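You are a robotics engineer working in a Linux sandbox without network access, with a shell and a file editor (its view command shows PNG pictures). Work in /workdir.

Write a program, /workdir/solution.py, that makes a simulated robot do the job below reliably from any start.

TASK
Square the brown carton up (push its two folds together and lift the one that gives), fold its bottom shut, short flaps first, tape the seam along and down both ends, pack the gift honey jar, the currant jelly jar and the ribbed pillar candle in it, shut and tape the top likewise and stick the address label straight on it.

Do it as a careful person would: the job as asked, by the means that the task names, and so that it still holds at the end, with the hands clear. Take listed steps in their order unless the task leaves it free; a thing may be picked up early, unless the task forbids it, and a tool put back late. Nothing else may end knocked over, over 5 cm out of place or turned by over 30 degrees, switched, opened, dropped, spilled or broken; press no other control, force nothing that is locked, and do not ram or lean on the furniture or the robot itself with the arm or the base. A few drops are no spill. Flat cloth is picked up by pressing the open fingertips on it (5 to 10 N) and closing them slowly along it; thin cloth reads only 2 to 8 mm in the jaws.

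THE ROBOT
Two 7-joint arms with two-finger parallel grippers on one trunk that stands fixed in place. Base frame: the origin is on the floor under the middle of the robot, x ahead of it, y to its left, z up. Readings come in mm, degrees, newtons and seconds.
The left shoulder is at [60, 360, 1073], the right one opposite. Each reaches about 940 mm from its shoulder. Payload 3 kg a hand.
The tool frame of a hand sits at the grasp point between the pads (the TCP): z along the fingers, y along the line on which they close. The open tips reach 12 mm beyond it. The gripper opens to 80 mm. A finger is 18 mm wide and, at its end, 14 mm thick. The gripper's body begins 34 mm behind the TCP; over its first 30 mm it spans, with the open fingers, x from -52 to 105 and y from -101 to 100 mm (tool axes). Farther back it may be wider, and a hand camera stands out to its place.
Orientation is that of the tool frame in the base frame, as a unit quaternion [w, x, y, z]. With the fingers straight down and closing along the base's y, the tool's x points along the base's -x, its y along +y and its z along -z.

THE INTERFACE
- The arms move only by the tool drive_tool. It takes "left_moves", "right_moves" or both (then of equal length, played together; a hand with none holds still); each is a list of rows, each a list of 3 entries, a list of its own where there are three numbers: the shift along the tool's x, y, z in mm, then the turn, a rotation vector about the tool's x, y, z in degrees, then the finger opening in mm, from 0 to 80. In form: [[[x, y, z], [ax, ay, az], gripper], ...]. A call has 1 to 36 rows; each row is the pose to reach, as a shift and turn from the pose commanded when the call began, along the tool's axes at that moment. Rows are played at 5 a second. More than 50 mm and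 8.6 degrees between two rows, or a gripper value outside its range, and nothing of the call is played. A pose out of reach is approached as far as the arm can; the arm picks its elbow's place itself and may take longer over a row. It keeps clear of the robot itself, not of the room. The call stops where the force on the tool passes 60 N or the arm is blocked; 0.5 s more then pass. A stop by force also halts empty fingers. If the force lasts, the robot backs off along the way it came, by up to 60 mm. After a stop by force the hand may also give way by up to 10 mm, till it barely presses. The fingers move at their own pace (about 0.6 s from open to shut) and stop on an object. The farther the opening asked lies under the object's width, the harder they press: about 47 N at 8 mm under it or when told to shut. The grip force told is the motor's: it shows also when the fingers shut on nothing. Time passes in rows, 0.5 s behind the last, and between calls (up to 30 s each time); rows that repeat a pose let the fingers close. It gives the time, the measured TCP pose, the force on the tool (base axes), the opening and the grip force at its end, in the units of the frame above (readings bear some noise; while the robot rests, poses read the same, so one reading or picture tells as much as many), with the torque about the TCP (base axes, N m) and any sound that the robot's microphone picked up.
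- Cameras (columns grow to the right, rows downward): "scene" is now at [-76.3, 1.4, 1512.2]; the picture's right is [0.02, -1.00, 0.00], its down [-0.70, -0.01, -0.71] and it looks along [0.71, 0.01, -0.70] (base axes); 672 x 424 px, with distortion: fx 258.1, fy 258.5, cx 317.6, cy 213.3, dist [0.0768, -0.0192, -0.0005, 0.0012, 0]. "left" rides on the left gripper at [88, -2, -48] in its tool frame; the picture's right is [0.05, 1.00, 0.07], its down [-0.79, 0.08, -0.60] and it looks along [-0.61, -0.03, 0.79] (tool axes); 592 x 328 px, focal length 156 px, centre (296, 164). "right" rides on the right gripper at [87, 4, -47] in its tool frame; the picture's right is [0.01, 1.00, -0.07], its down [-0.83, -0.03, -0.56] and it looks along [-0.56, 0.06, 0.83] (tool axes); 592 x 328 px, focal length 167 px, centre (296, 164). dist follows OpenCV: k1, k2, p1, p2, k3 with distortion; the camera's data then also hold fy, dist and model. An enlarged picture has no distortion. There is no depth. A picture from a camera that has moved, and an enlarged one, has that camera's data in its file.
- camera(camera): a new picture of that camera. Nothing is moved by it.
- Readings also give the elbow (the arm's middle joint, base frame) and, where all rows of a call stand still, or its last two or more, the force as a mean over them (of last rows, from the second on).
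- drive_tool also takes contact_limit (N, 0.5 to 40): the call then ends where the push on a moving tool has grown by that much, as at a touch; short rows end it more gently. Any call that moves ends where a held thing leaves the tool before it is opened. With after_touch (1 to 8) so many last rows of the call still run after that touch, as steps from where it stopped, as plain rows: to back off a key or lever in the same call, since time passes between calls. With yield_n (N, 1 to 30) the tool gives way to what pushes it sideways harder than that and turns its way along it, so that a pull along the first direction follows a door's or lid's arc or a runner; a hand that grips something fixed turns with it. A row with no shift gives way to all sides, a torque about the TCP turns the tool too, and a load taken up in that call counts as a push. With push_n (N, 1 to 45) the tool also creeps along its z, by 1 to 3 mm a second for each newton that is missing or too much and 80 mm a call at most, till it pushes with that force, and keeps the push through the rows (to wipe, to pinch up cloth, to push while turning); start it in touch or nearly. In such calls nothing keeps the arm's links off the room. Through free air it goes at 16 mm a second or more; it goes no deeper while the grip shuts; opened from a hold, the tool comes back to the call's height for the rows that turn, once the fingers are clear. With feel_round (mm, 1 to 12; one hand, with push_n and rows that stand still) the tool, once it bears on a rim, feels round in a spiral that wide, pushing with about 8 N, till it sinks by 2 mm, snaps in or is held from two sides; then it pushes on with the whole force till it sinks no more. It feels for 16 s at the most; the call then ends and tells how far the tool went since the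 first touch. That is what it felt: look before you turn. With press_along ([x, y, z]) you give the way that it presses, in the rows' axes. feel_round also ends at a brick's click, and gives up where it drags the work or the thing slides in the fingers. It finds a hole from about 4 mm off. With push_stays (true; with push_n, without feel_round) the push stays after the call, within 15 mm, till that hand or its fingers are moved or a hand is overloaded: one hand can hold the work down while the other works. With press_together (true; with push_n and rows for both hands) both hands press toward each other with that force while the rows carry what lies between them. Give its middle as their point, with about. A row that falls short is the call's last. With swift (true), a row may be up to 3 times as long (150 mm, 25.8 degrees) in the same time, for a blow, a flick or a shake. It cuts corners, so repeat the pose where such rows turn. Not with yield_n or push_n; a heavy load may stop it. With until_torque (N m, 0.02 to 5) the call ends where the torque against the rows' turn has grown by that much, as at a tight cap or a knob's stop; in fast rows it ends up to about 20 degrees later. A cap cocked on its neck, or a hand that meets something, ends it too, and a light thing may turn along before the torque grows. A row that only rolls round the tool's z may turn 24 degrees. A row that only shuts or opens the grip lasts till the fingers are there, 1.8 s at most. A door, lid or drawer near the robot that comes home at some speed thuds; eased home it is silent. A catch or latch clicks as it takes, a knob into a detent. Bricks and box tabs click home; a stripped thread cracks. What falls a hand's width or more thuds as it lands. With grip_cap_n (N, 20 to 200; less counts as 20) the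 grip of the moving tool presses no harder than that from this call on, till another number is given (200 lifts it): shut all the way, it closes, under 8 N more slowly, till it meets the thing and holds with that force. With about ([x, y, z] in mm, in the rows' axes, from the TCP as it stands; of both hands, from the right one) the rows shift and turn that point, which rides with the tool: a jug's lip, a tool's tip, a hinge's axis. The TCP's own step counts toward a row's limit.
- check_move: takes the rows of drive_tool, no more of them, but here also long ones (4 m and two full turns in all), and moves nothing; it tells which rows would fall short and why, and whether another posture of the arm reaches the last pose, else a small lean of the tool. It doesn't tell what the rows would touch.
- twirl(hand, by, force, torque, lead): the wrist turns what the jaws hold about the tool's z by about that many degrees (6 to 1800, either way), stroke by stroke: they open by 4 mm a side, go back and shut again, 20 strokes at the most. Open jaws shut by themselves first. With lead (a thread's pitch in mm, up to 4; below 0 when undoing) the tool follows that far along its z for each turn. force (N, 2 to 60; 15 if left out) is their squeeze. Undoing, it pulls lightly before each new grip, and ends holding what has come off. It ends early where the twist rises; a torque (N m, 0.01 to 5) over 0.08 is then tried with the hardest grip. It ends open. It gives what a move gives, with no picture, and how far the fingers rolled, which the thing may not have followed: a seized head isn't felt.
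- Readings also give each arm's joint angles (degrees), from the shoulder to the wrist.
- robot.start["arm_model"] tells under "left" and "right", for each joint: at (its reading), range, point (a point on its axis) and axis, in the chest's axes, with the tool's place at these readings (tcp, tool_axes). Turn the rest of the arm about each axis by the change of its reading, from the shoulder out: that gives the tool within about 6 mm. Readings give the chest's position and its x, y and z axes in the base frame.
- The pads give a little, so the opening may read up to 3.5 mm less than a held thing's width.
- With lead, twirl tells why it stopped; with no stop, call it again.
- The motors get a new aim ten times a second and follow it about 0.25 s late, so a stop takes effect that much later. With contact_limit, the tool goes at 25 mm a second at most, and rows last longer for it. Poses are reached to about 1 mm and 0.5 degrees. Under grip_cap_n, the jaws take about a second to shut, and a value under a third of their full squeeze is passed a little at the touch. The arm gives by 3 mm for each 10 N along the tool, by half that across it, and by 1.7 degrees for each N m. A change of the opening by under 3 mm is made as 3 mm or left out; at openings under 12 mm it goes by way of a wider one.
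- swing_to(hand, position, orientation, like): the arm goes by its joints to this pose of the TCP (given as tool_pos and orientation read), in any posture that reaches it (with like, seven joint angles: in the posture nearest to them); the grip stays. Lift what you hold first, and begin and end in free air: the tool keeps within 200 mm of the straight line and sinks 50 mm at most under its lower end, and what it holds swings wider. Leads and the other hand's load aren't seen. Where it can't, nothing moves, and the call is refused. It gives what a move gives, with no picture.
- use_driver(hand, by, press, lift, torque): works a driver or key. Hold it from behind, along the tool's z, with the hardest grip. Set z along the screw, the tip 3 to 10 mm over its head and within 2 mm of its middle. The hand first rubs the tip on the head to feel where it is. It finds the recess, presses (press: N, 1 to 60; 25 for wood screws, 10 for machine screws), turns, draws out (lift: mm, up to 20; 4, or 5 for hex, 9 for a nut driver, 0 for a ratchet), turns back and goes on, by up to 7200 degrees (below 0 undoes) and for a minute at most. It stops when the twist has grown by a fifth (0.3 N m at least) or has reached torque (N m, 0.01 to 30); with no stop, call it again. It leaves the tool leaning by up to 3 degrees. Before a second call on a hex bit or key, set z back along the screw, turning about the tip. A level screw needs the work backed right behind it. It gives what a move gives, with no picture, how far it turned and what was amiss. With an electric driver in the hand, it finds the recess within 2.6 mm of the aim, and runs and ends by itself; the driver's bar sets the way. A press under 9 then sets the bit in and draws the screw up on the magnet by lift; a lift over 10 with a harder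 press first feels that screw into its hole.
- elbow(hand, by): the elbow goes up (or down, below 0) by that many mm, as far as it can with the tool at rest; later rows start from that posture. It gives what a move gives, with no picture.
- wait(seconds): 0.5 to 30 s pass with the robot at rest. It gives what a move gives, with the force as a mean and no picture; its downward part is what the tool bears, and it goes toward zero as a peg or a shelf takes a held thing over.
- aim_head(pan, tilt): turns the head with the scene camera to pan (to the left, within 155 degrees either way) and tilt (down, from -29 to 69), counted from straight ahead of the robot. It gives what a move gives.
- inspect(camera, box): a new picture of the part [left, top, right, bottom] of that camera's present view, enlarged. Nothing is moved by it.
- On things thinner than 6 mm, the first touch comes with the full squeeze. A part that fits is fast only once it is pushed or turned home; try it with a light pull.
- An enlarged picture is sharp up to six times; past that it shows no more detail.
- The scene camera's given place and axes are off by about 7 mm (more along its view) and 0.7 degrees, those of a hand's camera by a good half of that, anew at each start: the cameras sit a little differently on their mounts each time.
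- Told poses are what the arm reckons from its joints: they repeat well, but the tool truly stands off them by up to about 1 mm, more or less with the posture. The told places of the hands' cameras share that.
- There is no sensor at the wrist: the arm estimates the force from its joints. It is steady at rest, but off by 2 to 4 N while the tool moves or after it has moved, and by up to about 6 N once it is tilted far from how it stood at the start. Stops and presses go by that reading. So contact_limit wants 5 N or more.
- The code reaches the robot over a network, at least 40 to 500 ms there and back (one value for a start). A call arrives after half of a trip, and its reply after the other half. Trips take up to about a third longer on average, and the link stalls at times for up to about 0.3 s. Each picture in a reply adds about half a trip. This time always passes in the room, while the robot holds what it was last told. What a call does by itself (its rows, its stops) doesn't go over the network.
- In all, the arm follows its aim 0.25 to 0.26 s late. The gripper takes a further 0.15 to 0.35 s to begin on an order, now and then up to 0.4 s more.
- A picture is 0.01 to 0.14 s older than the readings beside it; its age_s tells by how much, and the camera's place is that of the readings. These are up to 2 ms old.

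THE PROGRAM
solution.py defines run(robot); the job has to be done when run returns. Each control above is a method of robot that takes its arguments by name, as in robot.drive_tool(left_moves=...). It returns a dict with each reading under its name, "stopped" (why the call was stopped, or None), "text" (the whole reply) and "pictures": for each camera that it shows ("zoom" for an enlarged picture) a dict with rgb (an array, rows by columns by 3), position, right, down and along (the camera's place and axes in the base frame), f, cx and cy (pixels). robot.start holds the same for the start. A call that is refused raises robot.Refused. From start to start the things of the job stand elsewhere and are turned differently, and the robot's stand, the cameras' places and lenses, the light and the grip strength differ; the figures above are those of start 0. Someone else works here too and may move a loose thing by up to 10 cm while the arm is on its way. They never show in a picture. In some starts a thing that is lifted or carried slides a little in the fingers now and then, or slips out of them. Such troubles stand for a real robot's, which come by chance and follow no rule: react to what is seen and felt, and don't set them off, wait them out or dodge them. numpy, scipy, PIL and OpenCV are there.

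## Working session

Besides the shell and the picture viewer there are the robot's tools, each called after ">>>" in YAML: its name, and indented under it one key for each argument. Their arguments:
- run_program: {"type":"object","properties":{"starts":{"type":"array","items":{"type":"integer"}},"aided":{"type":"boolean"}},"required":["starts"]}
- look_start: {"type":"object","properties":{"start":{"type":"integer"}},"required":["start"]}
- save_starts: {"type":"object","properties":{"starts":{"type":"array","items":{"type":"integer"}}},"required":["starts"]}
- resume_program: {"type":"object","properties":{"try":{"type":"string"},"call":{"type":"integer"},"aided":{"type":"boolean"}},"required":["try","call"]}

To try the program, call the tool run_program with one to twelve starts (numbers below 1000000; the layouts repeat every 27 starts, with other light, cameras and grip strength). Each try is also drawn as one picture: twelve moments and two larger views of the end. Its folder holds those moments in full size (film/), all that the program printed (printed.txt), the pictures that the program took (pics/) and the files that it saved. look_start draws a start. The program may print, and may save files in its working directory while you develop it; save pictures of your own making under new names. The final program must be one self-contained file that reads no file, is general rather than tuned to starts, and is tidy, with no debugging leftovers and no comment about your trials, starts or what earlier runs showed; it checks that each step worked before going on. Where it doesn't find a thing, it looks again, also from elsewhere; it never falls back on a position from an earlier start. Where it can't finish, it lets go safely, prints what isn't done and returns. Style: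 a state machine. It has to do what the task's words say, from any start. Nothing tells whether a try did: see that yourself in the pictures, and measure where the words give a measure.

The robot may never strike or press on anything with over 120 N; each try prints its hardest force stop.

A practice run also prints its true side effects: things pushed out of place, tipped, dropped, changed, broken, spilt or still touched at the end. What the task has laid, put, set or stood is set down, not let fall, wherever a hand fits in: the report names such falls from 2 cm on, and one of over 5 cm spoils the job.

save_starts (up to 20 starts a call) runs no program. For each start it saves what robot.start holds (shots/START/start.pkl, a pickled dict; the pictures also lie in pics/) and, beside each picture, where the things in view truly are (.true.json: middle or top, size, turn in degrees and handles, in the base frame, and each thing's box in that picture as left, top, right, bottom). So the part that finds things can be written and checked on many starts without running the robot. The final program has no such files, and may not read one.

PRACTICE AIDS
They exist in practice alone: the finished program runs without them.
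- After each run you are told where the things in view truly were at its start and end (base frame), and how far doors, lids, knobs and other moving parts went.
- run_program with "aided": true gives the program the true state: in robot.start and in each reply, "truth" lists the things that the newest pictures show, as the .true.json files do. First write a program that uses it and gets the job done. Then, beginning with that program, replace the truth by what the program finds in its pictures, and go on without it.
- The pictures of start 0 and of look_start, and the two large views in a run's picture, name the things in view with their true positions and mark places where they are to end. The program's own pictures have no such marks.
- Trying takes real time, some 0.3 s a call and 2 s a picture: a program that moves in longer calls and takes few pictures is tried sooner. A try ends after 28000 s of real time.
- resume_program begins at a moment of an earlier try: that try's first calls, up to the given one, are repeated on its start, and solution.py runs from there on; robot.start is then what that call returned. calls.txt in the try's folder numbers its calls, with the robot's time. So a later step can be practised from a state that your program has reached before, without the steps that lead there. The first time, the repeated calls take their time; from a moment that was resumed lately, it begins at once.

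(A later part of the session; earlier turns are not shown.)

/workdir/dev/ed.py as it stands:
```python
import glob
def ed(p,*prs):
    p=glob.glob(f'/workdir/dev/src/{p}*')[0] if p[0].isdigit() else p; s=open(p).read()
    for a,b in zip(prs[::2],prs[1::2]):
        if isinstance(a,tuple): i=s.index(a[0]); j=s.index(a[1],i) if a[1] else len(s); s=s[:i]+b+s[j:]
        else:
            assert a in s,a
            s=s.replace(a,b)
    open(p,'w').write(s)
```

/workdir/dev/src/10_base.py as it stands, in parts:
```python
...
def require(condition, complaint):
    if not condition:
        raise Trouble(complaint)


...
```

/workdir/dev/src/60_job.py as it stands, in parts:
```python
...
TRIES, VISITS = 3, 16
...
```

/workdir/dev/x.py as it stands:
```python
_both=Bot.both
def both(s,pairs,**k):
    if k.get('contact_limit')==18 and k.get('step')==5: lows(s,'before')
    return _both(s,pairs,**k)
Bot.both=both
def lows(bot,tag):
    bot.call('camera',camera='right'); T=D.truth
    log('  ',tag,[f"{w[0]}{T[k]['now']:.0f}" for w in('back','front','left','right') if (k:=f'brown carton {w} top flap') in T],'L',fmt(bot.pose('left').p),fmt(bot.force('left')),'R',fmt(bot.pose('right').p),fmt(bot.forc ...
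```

```bash
cd /workdir/dev; sed -n 330,794p src/60_job.py
```

```text
        bot.reach(script["reach"])
        bot.jaws(hand, 0, grip_cap_n=35)
        require(abs(bot.gap(hand) - 2 * good.body) < 7, f"the {good.name} is not in the jaws")
        self.holding(hand, script["carry"])
        bot.both(script["carry"], step=10, hold=2)
        self.set_down(hand, 30)
        bot.gently(script["leave"], 14)
        bot.park()
        return "find_good"

    def approach_flat(self, script):
        """Brings the hands down beside the flat carton, if that still lies as it did."""
        self.bot.both(self.bot.begin([script])["approach"][:1], hold=1)
        now = self.eyes.lying_carton(self.flat)
        require(all(norm(now.at(fold) - self.flat.at(fold)) < 6 for fold in (-110, 270)), "the carton has been moved")
        self.bot.both(script["approach"][1:], hold=2)

    def nudge(self):
        bot, script = self.bot, self.opening.nudge
        self.approach_flat(script)
        bot.gently(script["push"], 14)
        bot.both(script["leave"], step=20)
        bot.park()
        return "survey"

    # ------------------------------------------------------------ states: the carton

    def square(self):
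        bot, lying = self.bot, self.opening.lying
        script = square_script(self.flat, lying)
        self.approach_flat(script)
        bot.both(script["land"], step=8, hold=1)
        bot.both(script["squeeze"], step=5, hold=2)
        bot.both(script["give"], step=12, hold=1)
        bot.both(script["open"], step=4, hold=1)
        bot.both(script["clear"])
        bot.both(script["lean"], step=10)
        bot.both(script["crease"], step=3, contact_limit=14)
        bot.both(script["leave"], step=10)
        bot.park()
        self.lying = self.eyes.seek("right", self.eyes.lying_carton, replace(lying, corner=80), (15, 15, 6, 12))
        require(55 < self.lying.corner < 105 and abs(self.lying.yaw - lying.yaw) < 25, "the carton has not opened")
        return "stand_up"

    def find_fold(self):
        """Looks how far a broken-off try has opened the carton."""
        eyes = self.eyes
        with suppress(Trouble):
            found = eyes.lying_carton(replace(self.flat, corner=30), (15, 15, 6, 6), (2, 15, 45, 60, 80))
            if found.corner > 6 and eyes.fit > 0.42:
                self.flat = self.lying = found
                return "stand_up" if found.corner > 55 else "square"
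        return "survey"

    def stand_up(self):
        bot = self.bot
        self.box = Box(self.layout.spot + Z * ON_FLAPS, WORK_YAW, self.lying.corner)
        script = bot.begin([stand_script(self.lying, self.box, slant) for slant in (20, 30, 12)])
        bot.both(script["approach"])
        bot.reach(script["reach"])
        bot.jaws("right", 0, grip_cap_n=25)
        require(bot.gap("right") > 2, "the flap is not in the jaws")
        self.holding("right", script["raise"])
        bot.both(script["raise"], hold=2)
        bot.both(script["set down"], step=6, hold=1)
        self.held = None
        bot.jaws("right", 30)
        bot.both(script["leave"])
        bot.park()
        return "find_tube"

    def find_tube(self):
        """Looks whether the opened carton stands or still lies."""
        eyes = self.eyes
        with suppress(Trouble):
            self.lying = eyes.lying_carton(self.lying, (15, 15, 6, 4))
        lying_fit = eyes.fit
        with suppress(Trouble):
            self.see(UPRIGHT)
        require(max(lying_fit, eyes.fit) > 0.4, "the opened carton is not to be seen")
        if lying_fit > eyes.fit:
            return "stand_up"
        self.done("squaring the carton")
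        return self.due()

    def find_carton(self):
        """Looks how far a broken-off step has got with the flaps."""
        self.see(*set(product(*zip(self.flaps, self.aimed_flaps))))
        if self.eyes.is_shut(self.box):
            self.see(SHUT)
            return "hold_shut"
        return self.due()

    def on_spot(self):
        """The carton as it should stand for the work on its flaps."""
        return replace(self.box, c=vec(*self.layout.spot[:2], self.box.c[2]), yaw=WORK_YAW + 90 - self.box.corner)

    def fetch_carton(self):
        bot, steepest = self.bot, np.abs(self.flaps).min()
        flaps = [(wall, angle) for wall, angle in zip(WALLS, self.flaps) if abs(angle) < steepest + 14]
        script = bot.begin([drag_script(hand, self.box, self.on_spot(), *flap, side)
                            for flap in flaps[::-1] for hand in HANDS[::-1] for side in (1, -1)])
        hand, = lanes(script)
        bot.both(script["approach"])
        bot.reach(script["straddle"])
        bot.jaws(hand, 0, grip_cap_n=25)
        require(bot.gap(hand) > 2, "the flap is not in the jaws")
        self.box = self.on_spot()
        bot.both(script["draw"], step=10, hold=2)
        bot.jaws(hand, 44)
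        bot.both(script["leave"], step=20)
        bot.park()
        self.see()
        return self.due()

    def spread(self):
        bot, found, self.box = self.bot, self.box, self.on_spot()
        self.aimed_flaps = FLARED if self.bottom_shut else ONE_OUT
        script = bot.begin([spread_script(found, self.box, self.bottom_shut)])
        bot.both(script["approach"])
        bot.reach(script["straddle"])
        bot.jaws("left", 0, grip_cap_n=25)
        bot.both(script["draw"], step=10, hold=2)
        bot.bear("left", 18)
        bot.both(script["enter"], step=25)
        bot.gently(script["bend right"])
        bot.both(script["off right"], step=20)
        if self.bottom_shut:
            bot.both(script["anchor"], step=15, hold=2)
            bot.bear("right", 30)
        bot.jaws("left", 44)
        if self.bottom_shut:
            bot.gently(script["bend left"])
            bot.both(script["off left"], step=20)
            bot.gently(script["bend near"])
        bot.both(script["leave"], step=25)
        bot.park()
        self.see(self.aimed_flaps)
        require(self.due() != "spread", "the long flaps have not stayed open")
        return self.due()

    def fold_short(self):
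        bot, found = self.bot, self.box
        goals = [Box(vec(*self.layout.spot[:2], found.c[2]), WORK_YAW + more) for more in (0, -4)]
        self.aimed_flaps = *SPRUNG[:2], *self.flaps[2:]
        creased = self.flaps[0] - self.flaps[1]
        first, second = HANDS if (creased > 0 if abs(creased) > 35 else found.corner > 90) else HANDS[::-1]
        furthest = 106 if self.bottom_shut else 112
        scripts = [short_flaps_script(found, goal, first, self.bottom_shut, furthest) for goal in goals]
        script = bot.begin(scripts)
        self.box = goals[scripts.index(script)]
        bot.both(script["approach"])
        bot.reach(script["straddle"])
        bot.jaws(second, 0, grip_cap_n=25)
        bot.both(script["draw"], step=10, hold=2)
        bot.both(script["behind first"], step=25)
        bot.bear(second, 16)
        bot.gently(script["tip first"])
        bot.both(script["square"], step=5, hold=1)
        self.crease_between_walls(script, first, second)
        bot.both(script["anchor"], step=15, hold=2)
        bot.bear(first, 26)
        bot.jaws(second, 16)
        bot.both(script["behind second"], step=25)
        bot.gently(script["crease second"])
        bot.both(script["leave"], step=20)
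        bot.park()
        require(min(self.see(self.aimed_flaps)[:2]) > 40, "the short flaps have not stayed folded")
        return self.due()

    def crease_between_walls(self, script, first, holder):
        """A short flap jams unless the carton is quite square; it is then kept under push while the holder draws on."""
        bot, path, limit = self.bot, script["crease first"], 26
        bot.shift(holder, self.box.v * (0 if self.bottom_shut else 7), step=4)
        for aside in (10, 10, 10, -40, -10, 20):
            bot.bear(holder, 16)
            for _ in range(2):
                if not bot.both(path, step=10, hold=2, contact_limit=limit):
                    return bot.both(script["square"], step=5)
                path, limit = path[-2:], 14
            with suppress(Trouble):
                bot.bear(first, 15)
            here, there = bot.aim[holder], bot.aim[holder].by(self.box.v * aside)
            bot.go(holder, here.up(3), there.up(3), there, step=4)
        raise Trouble("the short flap jams")

    def fold_long(self):
        bot, self.aimed_flaps = self.bot, SPRUNG
        script = bot.begin([long_flaps_script(self.box, self.flaps, sides, pitch)
                            for pitch in (0, 15) for sides in SIDES])
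        bot.both(script["approach"], step=30)
        if self.flaps[WALLS.index(RIGHT)] < 10:
            bot.gently(script["keep"])
            bot.bear("right", 26)
        bot.gently(script["fold left"])
        bot.bear("left", 22)
        bot.both(script["behind right"], step=25)
        bot.gently(script["fold right"])
        bot.bear("right", 18)
        bot.both(script["release"], step=20)
        bot.gently(script["fork"])
        bot.bear("left", 18)
        bot.both(script["leave"], step=30)
        bot.park("right")
        self.see(SHUT)
        require(self.eyes.is_shut(self.box), "the long flaps are not held shut")
        self.holds_flaps = True
        return "find_gun"

    def hold_shut(self):
        """Takes hold of flaps that a first try at taping keeps nearly shut."""
        bot, fork = self.bot, fork_pose(self.box, 90, 36)
        script = bot.begin([{"approach": lefts([fork.up(60)]), "fork": lefts([fork.up(-4)]),
                             "later": lefts([brace_pose(self.box, 0)])}])
        bot.both(script["approach"])
        bot.gently(script["fork"])
        bot.bear("left", 18)
        self.holds_flaps = True
        return "find_gun"

    def turn_over(self):
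        bot, box, spot = self.bot, self.box, self.layout.spot
        goals = [Box(spot + vec(0, aside, ON_BOTTOM), yaw) for aside, yaw in ((-20, -20), (-40, -14))]
        scripts = [flip_script(box, goal, (16, 0), kind) for goal in goals for kind in (0, 1, -1)]
        self.flipping = script = bot.begin(scripts)
        bot.both(script["approach"], step=30)
        bot.both(script["brace"], step=4, hold=2)
        bot.bear("left", 30)
        if bot.both(script["reach"], step=5, hold=2, contact_limit=18):
            return "bend_back"
        bot.jaws("right", 0, grip_cap_n=25)
        require(bot.gap("right") > 2, "the flap is not in the jaws")
        bot.both(script["clear"], step=25, hold=1)
        self.holding("right", script["roll"])
        bot.both(script["roll"], step=20, hold=1)
        bot.reach(script["set down"], 18, 15)
        self.held = None
        bot.jaws("right", 24)
        bot.both(script["leave"], step=12, hold=1)
        bot.park()
        self.box = goals[scripts.index(script) // 3]
        return "find_side_up"

    def bend_back(self):
        """A long flap that is wedged inward blocks the short one. Swaying the carton on it, either way, frees it."""
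        bot, script = self.bot, self.flipping
        require(self.visits["bend_back"] <= TRIES, "the short flap does not give way to the finger")
        bot.both(script["ease off"], step=8)
        for aside in (-18, 8):
            bot.bear("left", 30)
            bot.shift("left", self.box.v * aside, step=3, hold=6)
            lid = bot.pose("left").jaws(bot.aim["left"].gap)
            bot.go("left", lid.up(9), lid, step=3, hold=2)
        bot.both(script["clear"] + script["approach"][:1], step=25)
        bot.park()
        return "find_side_up"

    def find_side_up(self):
        """Looks whether the taped side is up or down; the outline is the same either way."""
        def standing(height):
            return replace(self.box, c=vec(*self.box.c[:2], self.eyes.table + height))

        self.aimed_flaps = UPRIGHT
        with suppress(Trouble):
            box, flaps = self.eyes.upright_carton(standing(ON_FLAPS), [SHUT])
            if self.eyes.seam_is_taped(box):
                self.box, self.flaps = box, flaps
                return "turn_over"
        self.box = standing(ON_BOTTOM)
        self.see(UPRIGHT)
        return self.due()

    # ------------------------------------------------------------ states: tape

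    def find_gun(self):
        """Looks for the gun; once taken, it has to lie again as it did."""
        self.gun = gun = self.eyes.seek("right", self.eyes.gun, self.layout.edge)
        home = self.gun_home or gun
        if gun.corner != home.corner or norm(gun.c - home.c) > 22 or abs(wrap(gun.yaw - home.yaw)) > 13:
            return "return_gun"
        self.gun_home = None
        return "fetch_gun" if self.holds_flaps else "check_tape"

    def return_gun(self):
        bot, carton = self.bot, card_balls(slabs(self.box, self.flaps, SHUT if self.bottom_shut else UPRIGHT))
        toward = np.sign((self.gun.c[:2] - SHOULDERS["right"]) @ self.gun.v[:2])
        for lean, roll in product((GOOD_LEAN, 0, -25), (0, 12 * toward, 22 * toward)):
            scripts = [return_script(self.gun, self.gun_home, lean, roll, side, way)
                       for side in (0, 1) for way in (0, 1)]
            scripts = [{"stay": lefts([bot.aim["left"]]), **script} for script in scripts
                       if clearance(hand_balls(script), carton) > 5]
            if bot.can_follow(scripts, ["left"]):
                break
        script = bot.begin(scripts, ["left"])
        bot.both(script["approach"])
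        bot.reach(script["reach"])
        bot.jaws("right", 0, grip_cap_n=20)
        require(abs(bot.gap("right") - 26) < 9, "the gun's handle is not in the jaws")
        self.holding("right", script["lay"][::-1], script["carry"][::-1])
        bot.both(script["lift"], step=15, hold=3)
        bot.both(script["carry"], step=20, angle=5, hold=3)
        bot.reach(script["lay"], 20, 15)
        self.held = None
        bot.jaws("right", 40)
        bot.both(script["leave"], step=20)
        bot.park("right")
        return "find_gun"

    def fetch_gun(self):
        bot, eyes, gun = self.bot, self.eyes, self.gun
        grasp = Pose(gun.at(*GUN_GRASP[:2], 28), turn(Z, gun.yaw) @ GUN_TO_TOOL, 0)
        self.taping = script = bot.begin([tape_script(self.box, grasp, bot.aim["left"], kind) for kind in (0, 1, -1)],
                                         staying=["left"], loads={"right": GUN_BALLS})
        bot.go("right", script["approach"][0][1], hold=1)
        with suppress(Trouble):
            self.gun = eyes.gun_near(gun, "right")
        if self.has_moved(gun.c, self.gun.c, 12):
            bot.park("right")
            return "find_gun"
        self.gun_home = gun
        bot.both(script["approach"][1:])
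        bot.reach(script["reach"])
        bot.jaws("right", 0, grip_cap_n=200)
        require(abs(bot.gap("right") - 21) < 5, "the gun's handle is not in the jaws")
        self.holding("right", script["lay"], script["back"][::-1])
        bot.both(script["lift"], step=20)
        bot.both(script["bring"], step=30)
        return "tape"

    def tape(self):
        bot, script, run = self.bot, self.taping, TapeRun(self.bot, self.box)
        self.holds_flaps = False
        bot.bear("left", run.HOLD)
        bot.both(script["true up"], step=10, hold=2)
        bot.both(script["rise"], step=20)
        run.land(50, -60, 70)
        lay = rights([pose.by(pose.R[:, 0] * run.slid) for _, pose in script["lay"]])
        self.holding("right", lay, script["back"][::-1])
        require(run.slid < 38, "the gun has slid far out of the jaws")
        run.climb()
        run.land(96, 0, 40)
        run.roll_to(70)
        bot.both(script["change"][:-1], step=20, hold=1)
        bot.settle("left")
        bot.go("left", script["change"][-1][0].up(-3), step=8, hold=2)
        bot.bear("left", run.HOLD)
        run.roll_to(-95)
        run.descend()
        run.cut()
        bot.both(script["back"], step=30)
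        bot.both(lay, step=20, hold=2)
        self.set_down("right", 30)
        bot.move(left=[bot.aim["left"].up(70)], right=[bot.aim["right"].up(110)], step=20)
        bot.park()
        return "find_gun"

    def check_tape(self):
        bot, eyes = self.bot, self.eyes
        self.see(SHUT)
        require(eyes.is_shut(self.box) and eyes.seam_is_taped(self.box), "the seam is not taped all along")
        require(eyes.end_is_taped(self.box, -1, "scene"), "the near end is not taped")
        bot.both(bot.begin([peek_script(self.box, lean) for lean in (10, 0, -10)])["peek"], hold=2)
        require(eyes.end_is_taped(self.box, 1, "right"), "the far end is not taped")
        bot.park()
        if self.bottom_shut:
            self.done("taping its top")
            return "make_room"
        self.done("taping its bottom")
        return "turn_over"

    # ------------------------------------------------------------ states: goods and label

    def ways_into(self, good, place, camera):
        """The scripts that take a good to a place in the carton, where the hand's camera has to point a given way."""
        box, start = self.box, self.goods[good]
        spins = (camera - box.yaw) % 360 - vec(0, 360) if box.holds(start) else vec(0, 45, -45, 90, -90, 180, -180)
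        return [carry_script(hand, grip, place + Z * good.grip, camera - yaw, 190)
                for hand in sorted(HANDS, key=lambda hand: max(stretch(hand, place), stretch(hand, start)))
                if stretch(hand, start) < 770 for yaw, grip in self.grips(hand, good, camera - spins)]

    def pack(self):
        """Fills the next place in the carton. Where no hand reaches both good and place, it goes by the last place."""
        if not self.unpacked:
            self.done("packing")
            return "fold_short"
        self.find_goods()
        box = self.box
        berths = [(box.at(along, across, 2 * CARD - ON_BOTTOM), box.yaw + camera, goods)
                  for along, across, camera, goods in BERTHS]
        stowed = {i: good for i, (place, _, goods) in enumerate(berths[:-1]) for good in goods
                  if norm(self.goods[good] - place) < 36}
        due = berths[min(set(range(len(berths))) - set(stowed))]
        waiting = sorted((good for good in due[2] if good not in stowed.values()), key=self.unpacked.count)
        for (place, camera, goods), good in product((due, berths[-1]), waiting):
            scripts = self.ways_into(good, place, camera) if good in goods else []
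            if all(norm(place - other) > 45 for other in self.goods.values()) and self.bot.can_follow(scripts):
                self.carry(good, place, scripts)
                self.see()
                return "pack"
        self.move_aside(waiting[-1])
        return "pack"

    def make_room(self):
        """Pushes the parcel aside if it stands where the hand has to go for the label."""
        bot, box = self.bot, self.box
        self.label = self.eyes.seek("left", self.eyes.label)
        script = label_script(self.label, label_place(box))
        hand = hand_balls({part: script[part] for part in ("approach", "reach")})
        travel = next(travel for travel in range(0, 500, 10)
                      if clearance(card_balls(slabs(replace(box, c=box.at(0, -travel)), SHUT, SHUT)), hand) > 12)
        if travel == 0:
            return "take_label"
        script = bot.begin([shove_script(box, travel + 10)])
        bot.both(script["approach"])
        bot.gently(script["push"], 16)
        bot.both(script["leave"], step=20)
        bot.park()
        self.box = replace(box, c=box.at(0, -travel - 10))
        self.see()
        return "make_room"

    def take_label(self):
        bot = self.bot
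        self.labelling = script = bot.begin([label_script(self.label, label_place(self.box))])
        bot.both(script["approach"], step=25)
        bot.reach(script["reach"])
        bot.jaws("left", 0, grip_cap_n=25)
        bot.both(script["peel"], step=6, hold=2)
        require(not self.eyes.label_near(self.label, "left"), "the label has stayed on its feeder")
        bot.both(script["carry"], step=20, hold=2)
        return "stick_label"

    def stick_label(self):
        bot, script, place = self.bot, self.labelling, label_place(self.box)
        bot.both(script["lay"], step=8, hold=2)
        dabbing = bot.begin([dab_script(place, lean, script) for lean in (25, 18, 10)], staying=["left"])
        bot.both(dabbing["approach"], step=25)
        self.dab(dabbing["first dab"])
        bot.jaws("left", 10)
        bot.both(script["let go"], step=6)
        bot.both(script["leave"], step=25)
        bot.park("left")
        self.dab(dabbing["dabs"])
        bot.shift("right", Z * 80, step=20)
        bot.park()
        return "check_label"

    def dab(self, dabs):
        bot = self.bot
        for _, dab in dabs:
            bot.go("right", bot.aim["right"].up(10), dab.up(10), step=10, hold=1)
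            require(bot.touch("right", -Z * 25), "the lid is not felt under the label")
            bot.bear("right", 14)

    def check_label(self):
        self.see(SHUT)
        label = self.eyes.label_near(label_place(self.box))
        require(label, "the label does not lie flat on the lid")
        if abs(wrap(label.yaw - self.box.yaw, 180)) < 6:
            self.done("labelling")
        return "end"


def run(robot):
    Job(robot).run()
```

```bash
cd /workdir/dev; cat > e1.py <<'EOF'
from ed import ed
ed('60', 'require(self.visits["bend_back"] <= TRIES, "the short', 'require(self.visits["bend_back"] <= 2 * TRIES, "the short',
 'for aside in (-18, 8):', 'for aside in (-23, 7):')
EOF
python e1.py; python b.py -r 110/199 281 -s pack; cat b.py | head -60; cat lf.sh
```

```text
resume 110_start199 call 281
ok
#!/usr/bin/env python3
"""b.py [-r run state] [-s stop] [-v st1,st2(=2)] [-n (no aid)] : build the dev solution.py"""
import sys,glob,base64,os,py_compile
a=sys.argv[1:]; saved=[]; first=''; stop=''; verb={}; aid=True
while a:
    if a[0]=='-r':
        rn,_,sn=a[1].partition('/'); d=glob.glob('/workdir/runs/%03d_*%s'%(int(rn),sn and 'start'+sn))[0]; f=sorted(glob.glob(f'{d}/st_*{a[2]}.pkl' if not a[2].isdigit() else f'{d}/st_{int(a[2]):04d}_*.pkl'))[-1]
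        saved.append(base64.b64encode(open(f,'rb').read()).decode()); print('resume',os.path.basename(d),'call',int(os.path.basename(f).split('_')[1])); a=a[3:]
    elif a[0]=='-s': stop=a[1]; a=a[2:]
    elif a[0]=='-v': verb={x.split('=')[0]:int((x+'=1').split('=')[1]) for x in a[1].split(',')}; a=a[2:]
    elif a[0]=='-f': first=a[1]; a=a[2:]
    elif a[0]=='-n': aid=False; a=a[1:]
src=''.join(open(f).read() for f in sorted(glob.glob('/workdir/dev/src/*.py')))+open('/workdir/dev/harness.py').read()
if aid: src+=open('/workdir/dev/aid.py').read()
if os.path.exists('/workdir/dev/x.py'): src+=open('/workdir/dev/x.py').read()
open('/workdir/solution.py','w').write(src+f'SAVED={saved!r}; STOP_AT={stop!r}; START={first!r}; VERBOSE={verb!r}\n'); py_compile.compile('/workdir/solution.py',doraise=True)
from lint import lint
print(lint(open('/workdir/solution.py').read()) or 'ok')
#!/bin/bash
# lf.sh RUN : troubles only
for d in $(ls -d /workdir/runs/$(printf %03d $1)_* | sort -V); do echo "## ${d##*start}: $(grep -E '^==|^=(return_gun|fetch_carton|find_fold|stand_good|hold_shut)|^[a-z_]+:|FAIL|BAD|STOP|EXC|label on|thud|backing' $d/log.txt | grep -vE '^   lyin.*FAIL' | cut -c1-${2:-130} | tr '\n' ' ' | tr -s ' ')"; done
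```

>>> resume_program:
  try: "110_start199"
  call: 281
  aided: true

```text
start 199: the program ran to its end; ended at 756 s after 76 calls; force stops 0; side effects: none; picture: runs/121_start199/film.png
truly, at the start (base frame, mm): gift honey jar middle [816.0, 256.0, 775.0], turned 81.0 degrees; brown carton inside top [709.0, -101.0, 823.0], turned -85.0 degrees; currant jelly jar middle [730.0, 106.0, 775.0], turned -149.0 degrees; ribbed pillar candle middle [603.0, 277.0, 770.0], turned 88.0 degrees; address label middle [827.0, 146.0, 815.0], turned -86.0 degrees; brown carton back bottom flap middle [676.0, -265.0, 751.0], turned to 0.0 degrees (shut 90.0, open 0.0); brown carton back wall middle [764.0, -257.0, 751.0], turned to 178.0 degrees (shut 90.0, open 0.0); brown carton front bottom flap middle [662.0, -105.0, 741.0], turned to 0.0 degrees (shut 90.0, open 0.0); brown carton left bottom flap middle [663.0, -75.0, 748.0], turned to 0.0 degrees (shut 90.0, open 0.0); brown carton left wall middle [748.0, -68.0, 748.0], turned to 2.0 degrees (shut 90.0, open 0.0); brown carton back top flap middle [853.0, -250.0, 751.0], turned to 0.0 degrees (shut 90.0, open 0.0); brown carton front top flap middle [839.0, -90.0, 741.0], turned to 0.0 degrees (shut 90.0, open 0.0); brown carton left top flap middle [833.0, -61.0, 748.0], turned to 0.0 degrees (shut 90.0, open 0.0); red tape gun middle [785.0, -496.0, 769.0], turned -15.0 degrees; parcel string ball middle [783.0, 366.0, 770.0], turned -69.0 degrees
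truly, at the end (base frame, mm): brown carton middle [719.0, -80.0, 790.0], turned -29.0 degrees; gift honey jar middle [816.0, 256.0, 775.0], turned 81.0 degrees; brown carton inside top [680.0, -151.0, 747.0], turned -29.0 degrees; currant jelly jar middle [658.0, 204.0, 775.0], turned -150.0 degrees; ribbed pillar candle middle [603.0, 277.0, 770.0], turned 88.0 degrees; address label middle [827.0, 146.0, 815.0], turned -86.0 degrees
truly, parts that move: brown carton back bottom flap turns from 90 (shut) to 0 (open) degrees: 0 at the start, 0 to 90.3 on the way, 90 at the end; brown carton back wall turns from 90 (shut) to 0 (open) degrees: 178 at the start, 91.9 to 178 on the way, 91.9 at the end; brown carton front bottom flap turns from 90 (shut) to 0 (open) degrees: 0 at the start, 0 to 90.2 on the way, 90 at the end; brown carton left bottom flap turns from 90 (shut) to 0 (open) degrees: 0 at the start, 0 to 90 on the way, 89.7 at the end; brown carton left wall turns from 90 (shut) to 0 (open) degrees: 2 at the start, 2 to 88.1 on the way, 88.1 at the end; brown carton back top flap turns from 90 (shut) to 0 (open) degrees: 0 at the start, -128.3 to 8.2 on the way, -66.2 at the end; brown carton front top flap turns from 90 (shut) to 0 (open) degrees: 0 at the start, -98.7 to 13.5 on the way, -49.7 at the end; brown carton left top flap turns from 90 (shut) to 0 (open) degrees: 0 at the start, -41.7 to 29.6 on the way, -18.3 at the end
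```

```bash
cd /workdir/dev; grep -vE '^   (lyin|upri|good)' ../runs/121_start199/log.txt | cut -c1-200 | head -40; python b.py -r 110/165 329 -s spread
```

```text
=turn_over@281
   before ['b8', 'f-0', 'l0'] L 696,-73,933 -8,4,26 R 596,-12,782 4,1,-0
=bend_back@291
=find_side_up@306
=turn_over@308
   before ['b2', 'f-0', 'l1'] L 694,-87,934 -8,4,27 R 594,-26,784 5,2,0
=find_side_up@327
=spread@330
== pack @355 t=755
    end  ('719,-80,790', -29.0, 90) 
resume 110_start165 call 329
ok
```

>>> resume_program:
  try: "110_start165"
  call: 329
  aided: true

```text
start 165: the program ran to its end; ended at 750 s after 51 calls; force stops 0; side effects: none; picture: runs/122_start165/film.png
truly, at the start (base frame, mm): brown carton middle [680.0, -236.0, 741.0], turned -79.0 degrees; gift honey jar middle [690.0, -37.0, 774.0], turned 170.0 degrees; brown carton inside top [639.0, -245.0, 823.0], turned -79.0 degrees; currant jelly jar middle [639.0, 101.0, 774.0], turned -45.0 degrees; ribbed pillar candle middle [598.0, 13.0, 769.0], turned 45.0 degrees; address label middle [861.0, -31.0, 815.0], turned -98.0 degrees; brown carton left bottom flap middle [591.0, -224.0, 748.0], turned to 0.0 degrees (shut 90.0, open 0.0); brown carton front bottom flap middle [593.0, -254.0, 741.0], turned to 0.0 degrees (shut 90.0, open 0.0); brown carton back bottom flap middle [625.0, -411.0, 751.0], turned to 0.0 degrees (shut 90.0, open 0.0); brown carton left wall middle [674.0, -207.0, 748.0], turned to 2.0 degrees (shut 90.0, open 0.0); brown carton back wall middle [712.0, -393.0, 751.0], turned to 178.0 degrees (shut 90.0, open 0.0); parcel string ball middle [786.0, 276.0, 770.0], turned -72.0 degrees; brown carton left top flap middle [757.0, -190.0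, 748.0], turned to 0.0 degrees (shut 90.0, open 0.0); brown carton front top flap middle [767.0, -219.0, 741.0], turned to 0.0 degrees (shut 90.0, open 0.0); brown carton back top flap middle [799.0, -375.0, 751.0], turned to 0.0 degrees (shut 90.0, open 0.0)
truly, at the end (base frame, mm): brown carton middle [704.0, -111.0, 789.0], turned -17.0 degrees; gift honey jar middle [595.0, 249.0, 775.0], turned 171.0 degrees; currant jelly jar middle [600.0, 147.0, 775.0], turned -45.0 degrees; ribbed pillar candle middle [673.0, 84.0, 769.0], turned 45.0 degrees; address label middle [861.0, -31.0, 815.0], turned -98.0 degrees
truly, parts that move: brown carton left bottom flap turns from 90 (shut) to 0 (open) degrees: 0 at the start, 0 to 90 on the way, 89.8 at the end; brown carton front bottom flap turns from 90 (shut) to 0 (open) degrees: 0 at the start, 0 to 90.2 on the way, 90.1 at the end; brown carton back bottom flap turns from 90 (shut) to 0 (open) degrees: 0 at the start, 0 to 90.3 on the way, 90.1 at the end; brown carton left wall turns from 90 (shut) to 0 (open) degrees: 2 at the start, 2 to 88.5 on the way, 88.4 at the end; brown carton back wall turns from 90 (shut) to 0 (open) degrees: 178 at the start, 91.5 to 178 on the way, 91.6 at the end; brown carton left top flap turns from 90 (shut) to 0 (open) degrees: 0 at the start, 0 to 26.9 on the way, 12.5 at the end; brown carton front top flap turns from 90 (shut) to 0 (open) degrees: 0 at the start, 0 to 14.8 on the way, 0.1 at the end; brown carton back top flap turns from 90 (shut) to 0 (open) degrees: 0 at the start, -7.7 to 7.1 on the way, -0.1 at the end
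```

```bash
cd /workdir/dev; grep -vE '^   (lyin|upri|good)' ../runs/122_start165/log.txt | cut -c1-200 | head -40; python b.py -r 108/126 245 -s spread
```

```text
=turn_over@329
   before ['b7', 'f0', 'l0'] L 683,-72,933 -9,2,28 R 578,-15,782 -2,-2,-1
=bend_back@339
=find_side_up@354
=turn_over@356
   before ['b1', 'f2', 'l1'] L 683,-71,933 -8,2,26 R 578,-14,782 -1,-3,-0
=find_side_up@375
== spread @378 t=748
    end  ('704,-111,789', -17.0, 90) 
resume 108_start126 call 245
ok
```

>>> resume_program:
  try: "108_start126"
  call: 245
  aided: true

```text
start 126: the program ran to its end; ended at 673 s after 79 calls; force stops 0; side effects: none; picture: runs/123_start126/film.png
truly, at the start (base frame, mm): brown carton middle [665.0, -23.0, 740.0], turned -82.0 degrees; gift honey jar middle [597.0, 284.0, 774.0], turned -7.0 degrees; brown carton inside top [623.0, -29.0, 822.0], turned -82.0 degrees; currant jelly jar middle [688.0, 265.0, 774.0], turned 118.0 degrees; ribbed pillar candle middle [762.0, 195.0, 769.0], turned -109.0 degrees; address label middle [863.0, 104.0, 814.0], turned -89.0 degrees; brown carton back bottom flap middle [600.0, -194.0, 750.0], turned to 0.0 degrees (shut 90.0, open 0.0); brown carton front bottom flap middle [577.0, -36.0, 740.0], turned to 0.0 degrees (shut 90.0, open 0.0); brown carton left bottom flap middle [576.0, -5.0, 747.0], turned to 0.0 degrees (shut 90.0, open 0.0); brown carton back wall middle [688.0, -181.0, 750.0], turned to 178.0 degrees (shut 90.0, open 0.0); brown carton left wall middle [660.0, 7.0, 747.0], turned to 2.0 degrees (shut 90.0, open 0.0); brown carton left top flap middle [744.0, 19.0, 747.0], turned to 0.0 degrees (shut 90.0, open 0.0); brown carton back top flap middle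 [775.0, -168.0, 750.0], turned to 0.0 degrees (shut 90.0, open 0.0); brown carton front top flap middle [753.0, -10.0, 740.0], turned to 0.0 degrees (shut 90.0, open 0.0); parcel string ball middle [775.0, 404.0, 769.0], turned -121.0 degrees
truly, at the end (base frame, mm): brown carton middle [703.0, -109.0, 788.0], turned -16.0 degrees; gift honey jar middle [597.0, 284.0, 774.0], turned -7.0 degrees; currant jelly jar middle [688.0, 265.0, 774.0], turned 118.0 degrees; ribbed pillar candle middle [762.0, 195.0, 769.0], turned -109.0 degrees; address label middle [863.0, 104.0, 814.0], turned -89.0 degrees
truly, parts that move: brown carton back bottom flap turns from 90 (shut) to 0 (open) degrees: 0 at the start, 0 to 90.3 on the way, 90.2 at the end; brown carton front bottom flap turns from 90 (shut) to 0 (open) degrees: 0 at the start, 0 to 90.2 on the way, 90 at the end; brown carton left bottom flap turns from 90 (shut) to 0 (open) degrees: 0 at the start, 0 to 90 on the way, 89.9 at the end; brown carton back wall turns from 90 (shut) to 0 (open) degrees: 178 at the start, 91.5 to 178 on the way, 91.6 at the end; brown carton left wall turns from 90 (shut) to 0 (open) degrees: 2 at the start, 2 to 88.5 on the way, 88.4 at the end; brown carton left top flap turns from 90 (shut) to 0 (open) degrees: 0 at the start, -0.2 to 28.1 on the way, 13.2 at the end; brown carton back top flap turns from 90 (shut) to 0 (open) degrees: 0 at the start, -10.8 to 9.2 on the way, -0 at the end; brown carton front top flap turns from 90 (shut) to 0 (open) degrees: 0 at the start, -3.2 to 14.8 on the way, -0.4 at the end
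```

```bash
cd /workdir/dev; grep -vE '^   (lyin|upri|good)' ../runs/123_start126/log.txt | cut -c1-200 | head -40; cat harness.py; cat aid.py
```

```text
=turn_over@245
   before ['b9', 'f-0', 'l-0'] L 691,-77,932 -8,5,27 R 594,-8,783 -0,2,2
=bend_back@255
=find_side_up@271
=turn_over@273
   before ['b4', 'f-0', 'l2'] L 695,-78,933 -6,3,27 R 596,-10,782 -0,2,1
=bend_back@282
=find_side_up@298
=turn_over@300
   before ['b1', 'f-0', 'l1'] L 696,-77,933 -8,3,27 R 598,-9,782 0,2,1
=find_side_up@319
== spread @322 t=671
    end  ('703,-109,788', -16.0, 90) 


# ================= development harness =================
import pickle, base64, traceback, sys, os
np.set_printoptions(suppress=True, precision=0, linewidth=200)
_log=open('log.txt','w'); _tr=open('trace.txt','w'); _jt=open('joints.txt','w'); import re
def log(*a):
    _log.write(' '.join(str(x) for x in a)+'\n'); _log.flush()
def print(t): tb=traceback.extract_tb(sys.exc_info()[2]); log(t[11:90],[x.line[:45] for x in tb if x.name==D.state][:1],'' if isinstance(sys.exc_info()[1],Trouble) else [f'EXC {x.name}:{x.line[:60]}' for x in tb[-3:]],f'@{D.n}')
class D: n=0; verbose=False; truth={}; state=''
def fmt(v,k=0): return ','.join(f'{x:.{k}f}' for x in v)
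_call=Bot.call
def call(s,name,**k):
    o=_call(s,name,**k); D.n+=1
    st=[x for x in traceback.extract_stack() if x.name not in('_play','move','go','both','shift','call','step','run','<module>','look','g')]
    _tr.write(f"{D.n} {o.get('clock',0):.0f}s {name[:4]} "+'>'.join(x.name for x in st if x.filename==st[-1].filename)[-32:]+' '+''.join(re.findall(r'\["([a-z ]+)"\]',' '.join(x.line or '' for x in st[-3:]))[-1:])+' |'+' |'.join(f" {h[0]}{'*' if h+'_moves' in k or k.get('hand')==h else ''} {fmt(o[h+'_tool_pos'])} F{fmt(o[h+'_force'])} T{fmt(o[h+'_torque'],1)} g{o[h+'_finger_gap']:.1f}/{o[h+'_grasp_force']:.0f}" for h in HANDS if h+'_force' in o).replace('-0,','0,').replace('-0 ','0 ').replace('-0.0','0').replace('0.0','0')+' | '+' '.join(l[:200] for l in o.get('text','').split('\n') if name=='drive_tool' and not l.startswith(('left_','right_','left j','right j','clock','chest','head p')) and 'as much' not in l)+(' TOUCH' if 'as much' in (o.get('stopped') or '') else ' STOP' if o.get('stopped') else '')+'\n'); _tr.flush()
    if name in('drive_tool','swing_to','elbow'): _jt.write(f"{D.n} {fmt(o['left_joint angles'])} | {fmt(o['right_joint angles'])} | {fmt(o['right_tool_pos'])}\n"); _jt.flush()
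    if 'truth' in o:
        t=o['truth']; t=t.get('things',t) if isinstance(t,dict) else t
        if name in('camera','inspect','aim_head'): D.truth={x['name']:x for x in t}
    extra=[l[:90] for l in o.get('text','').split('\n') if l.startswith(('heard','the ')) and (D.verbose or l!='heard: rip')]
    if o.get('stopped') and (D.verbose or 'as much as' not in o['stopped']): extra.append('TOUCH' if 'as much as' in o['stopped'] else 'STOP '+o['stopped'][10:85])
    if name=='drive_tool' and (D.verbose or extra):
        f=sys._getframe(1)
        if not extra and 'bear' in [x.name for x in traceback.extract_stack(limit=8)]: return o
        while f.f_code.co_name in('_play','move','go','both','shift','jaws','touch','call'): f=f.f_back
        if extra or f.f_code.co_name not in('swing','park'): log(f' [{D.n}] {f.f_code.co_name}:{f.f_lineno-getattr(f.f_code,"co_firstlineno")}',*[f"{h[0]} {fmt(o[h+'_tool_pos'])} F{fmt(o[h+'_force'])} g{o[h+'_finger_gap']:.0f}" for h in HANDS if h+'_moves' in k or D.verbose==2],*extra)
    elif extra: log(f' [{D.n}]',name,*extra)
    return o
Bot.call=call
_plan=Bot.plan
def plan(s,*a,**k):
    p=_plan(s,*a,**k)
    if (-1e9<p.margin<4 and D.state!='draw_good') or D.verbose: log(f'   plan {p.choice}/{len(a[0])} margin {p.margin:.0f}')
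    return p
Bot.plan=plan
def carton(tag=''):
    T=D.truth; out=[]
    for k,t in T.items():
        if 'now' in t and (abs(t['now'])>1.5 and 'back wall' not in k and 'right wall' not in k): out.append(k[13:].replace(' bottom flap','B').replace(' top flap','T').replace(' wall','W')+f"={t['now']:.0f}")
    c=T.get('brown carton'); i=T.get('brown carton inside')
    log('   ',tag,' '.join(sorted(out)),(fmt(c['centre']),c['yaw'],c['tilt']) if c else '', (fmt(i['top']),i['yaw']) if i else '')
def peek(bot,pt=None,half=250,cam='scene'):
    o=bot.call('camera',camera=cam)
    if pt is not None:
        P=o['pictures'][cam]; q=np.array([P['right'],P['down'],P['along']])@(pt-P['position']); H,W=P['rgb'].shape[:2]
        u=P['cx']+P['f']*q[0]/q[2]; v=P['cy']+P['f']*q[1]/q[2]; w=P['f']*half/q[2]; h=w*H/W; T=D.truth
        bot.call('inspect',camera=cam,box=[int(x) for x in(max(0,u-w),max(0,v-h),min(W,u+w),min(H,v+h))]); D.truth={**D.truth,**T}
def corner_truth():
    T=D.truth; return T['brown carton left wall']['now'] if 'brown carton left wall' in T else T['brown carton right wall']['now'] if 'brown carton right wall' in T else 88
def run(robot):
    if SAVED:
        job,D.n,state=load(robot); state=START or state
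    else: job=Job(robot); state='prepare'
    try:
        while state not in('end',STOP_AT):
            save(job,state); D.verbose=VERBOSE.get(state,0); D.state=state
            log(f'={state}@{D.n}')
            state=job.step(state) if hasattr(job,'step') else getattr(job,state)()
        save(job,state); log(f'== {state} @{D.n} t={job.bot.now["clock"]:.0f}')
    except Exception:
        e=sys.exc_info(); log('EXC',repr(e[1]),[f'{x.name}:{x.lineno}' for x in traceback.extract_tb(e[2])][1:],[l for l in job.bot.now.get('text','').split('\n') if not l.startswith(('left_','right_','clock','chest','head'))]); log(job.bot.joints('left'),job.bot.joints('right'))
    peek(job.bot,getattr(job,'box',Box(vec(670,-170,850),0)).c,330); carton('end')
import io
class Pk(pickle.Pickler):
    def persistent_id(s,o):
        if o is s.robot: return 'robot'
        if isinstance(o,np.ndarray) and o.dtype==np.uint8 and o.ndim==3: return o.shape
        if isinstance(o,Good): return {CANDLE:'CANDLE',HONEY:'HONEY',JELLY:'JELLY'}[o]
        if isinstance(o,type) and globals().get(o.__name__) is o and o.__module__==Job.__module__: return o.__name__
class Up(pickle.Unpickler):
    def persistent_load(s,k): return s.robot if k=='robot' else np.zeros(k,np.uint8) if isinstance(k,tuple) else globals()[k]
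def save(job,state):
    now=job.bot.now; job.bot.now={k:v for k,v in now.items() if k not in('pictures','truth','text')}
    with open(f'st_{D.n:04d}_{state}.pkl','wb') as f:
        p=Pk(f); p.robot=job.bot.robot; p.dump((job,D.n,state))
    job.bot.now=now
def load(robot):
    all=[]
    for b in SAVED:
        u=Up(io.BytesIO(base64.b64decode(b))); u.robot=robot; all.append(u.load())
    return min(all,key=lambda j:abs(j[0].bot.now['clock']-robot.start['clock'])+sum(norm(vec(*j[0].bot.now[k])-robot.start[k]) for k in('left_tool_pos','right_tool_pos','chest position')))
def true_upright(guess,flaps,bottom):
    T=D.truth; th=corner_truth()
    if 'brown carton inside' in T: c=T['brown carton inside']; p=vec(*c['top'])
    else: c=T['brown carton']; p=min((vec(*c['centre'])+k*81.5*heading(c['yaw']+90) for k in(1,-1)),key=lambda q:norm(q-guess.c))
    p=p+heading(c['yaw'])*163*cos(th)/2; p[2]=guess.c[2]
    names=[f'brown carton {w} {"bottom" if bottom else "top"} flap' for w in(('left','right','back','front') if bottom else('left','right','front','back'))]
    return Box(p,guess.yaw+wrap(c['yaw']-guess.yaw,180),th if bottom else 180-th),vec(*[T[n]['now'] if n in T else np.nan for n in names]),T['brown carton']['tilt']
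def cmp(name,s,a,r):
    T=D.truth
    if name=='lying_carton':
        c=T['brown carton inside']; t=Box(Box(vec(*c['top']),c['yaw']).at(0,42,-83),c['yaw'],corner_truth())
        return f'{fmt(t.c[:2])},{t.yaw:.0f},{t.corner:.0f}'+(f' e {fmt(r.c-t.c)},{r.yaw-t.yaw:.0f},{r.corner-t.corner:.0f}' if r else ''),None
    if name=='upright_carton':
        a=(a[0],a[1][0]); t,f,tilt=true_upright(a[0],a[1],a[0].c[2]>s.table+100); bad=not r or norm(r[0].c-t.c)>7 or abs(r[0].yaw-t.yaw)>3 or np.nanmax(np.r_[0,abs(r[1]-f)])>12
        return f'{fmt(t.c[:2])},{t.yaw:.0f},{t.corner:.0f} [{fmt(f)}]'+(f' tilt {tilt}' if 3<abs(tilt)<177 else '')+(f' e {fmt((r[0].c-t.c)[:2])},{r[0].yaw-t.yaw:.0f},{r[0].corner-t.corner:.0f} [{fmt(np.where(np.isnan(f),r[1],r[1]-f))}]' if r else ''),bad and not 10<abs(tilt)<170 and (t,np.where(np.isnan(f),a[1],f))
    if name[:4]=='good':
        a=(0,*a)
        t=next(t for k,t in T.items() if a[1].name in k); p=vec(*t['centre'][:2],a[2][2])
        return f'{a[1].name[:3]} '+(f'e {fmt((r-p)[:2])}' if r is not None else str(t['centre'])+str(t['tilt'])),None
    t=T['address label' if name=='label' else 'red tape gun']
    return f'e {fmt((r.c-t["centre"])[:2])},{wrap(r.yaw-t["yaw"],90):.0f}',None
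_fit=fit_slabs
def fit_slabs(*a):
    r=_fit(*a); D.fit=r[1]; return r
_look=Eyes.look
def look(s,*a,**k):
    v=_look(s,*a,**k); D.views.append(v); return v
Eyes.look=look; D.views=[]; D.fit=0
def packv(v): return dict(v.picture,rgb=cv2.imencode('.png',v.picture['rgb'])[1],axes=v.axes,eye=v.eye)
def plain(x): return ('V',packv(x)) if isinstance(x,View) else ('B',x.c,x.yaw,x.corner) if isinstance(x,Box) else ('G',x.name) if isinstance(x,Good) else x
def watch(name):
    f=getattr(Eyes,name)
    def g(s,*a,**k):
        D.views=[]; r=err=sub=None; D.fit=0
        try: r=f(s,*a,**k)
        except Trouble as e: err=e
        try: txt,sub=cmp(name,s,a,r)
        except Exception as e: b=r[0] if isinstance(r,tuple) else r; txt=f'? {fmt(b.c[:2])},{b.yaw:.0f},{b.corner:.0f}' if isinstance(b,Box) else '?'; txt+=f' [{fmt(r[1])}]' if isinstance(r,tuple) else ''
        small=' e ' in ' '+txt and name!='upright_carton' and max(abs(float(x)) for x in txt.split('e ')[-1].split(',')[:4])<(9 if name=='good_near' else 5) and not (name[0:2]=='ly' and r.corner>9)
        if not small and not (name=='gun' and r): log(f'   {name[:4]} {txt}'+(f' fit {D.fit:.2f}' if D.fit else '')+(' FAIL' if err else '')+(f' BAD@{D.n}' if sub else ''))
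        pickle.dump(dict(name=name,args=[plain(x) for x in a],views=[packv(v) for v in D.views],table=s.table,balls=s.arm_balls(),truth=D.truth),open(f'see_{D.n:04d}_{name}_{a[0].name[:3] if name[:4]=="good" else ""}.pkl','wb'))
        if err: raise err
        return r
    setattr(Eyes,name,g)
for _n in('lying_carton','upright_carton','label','gun','good','good_near'): watch(_n)
_cal=Eyes.calibrate
def calibrate(s,cam,si):
    r=_cal(s,cam,si); log('   cal',cam,r,len(si),fmt(s.mounts[cam],1)); return r
Eyes.calibrate=calibrate
def watch2(name):
    f=getattr(Eyes,name)
    def g(s,*a,**k):
        D.views=[]; r=f(s,*a,**k)
        if D.state=='check_label' and r: log(f'   label on lid {fmt(turn(Z,-a[0].yaw)@(r.c-a[0].c))} turn {wrap(r.yaw-a[0].yaw,180):.1f}')
        if name!='label_near' or D.state[-5:]=='label': pickle.dump(dict(name=name,args=[plain(x) for x in a],views=[packv(v) for v in D.views],table=s.table,balls=s.arm_balls(),truth=D.truth),open(f'see_{D.n:04d}_{name}_.pkl','wb'))
        return r
    setattr(Eyes,name,g)
for _n in('is_shut','seam_is_taped','end_is_taped','label_near'): watch2(_n)
_fg=Eyes.dropped_good
def dropped_good(s,good,*a):
    r=None
    try: r=_fg(s,good,*a); return r
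    finally: log('   dropped',r and (fmt(r[0]),'up' if r[1][2] else round(azimuth(r[1]))),[(fmt(x['centre']),x['tilt']) for k,x in D.truth.items() if good.name in k])
Eyes.dropped_good=dropped_good
```

```bash
cd /workdir/dev; mv x.py bak/x_lows.py; cp -r src bak/src_124; python lint.py 20; python b.py
```

```text
[]
ok
```

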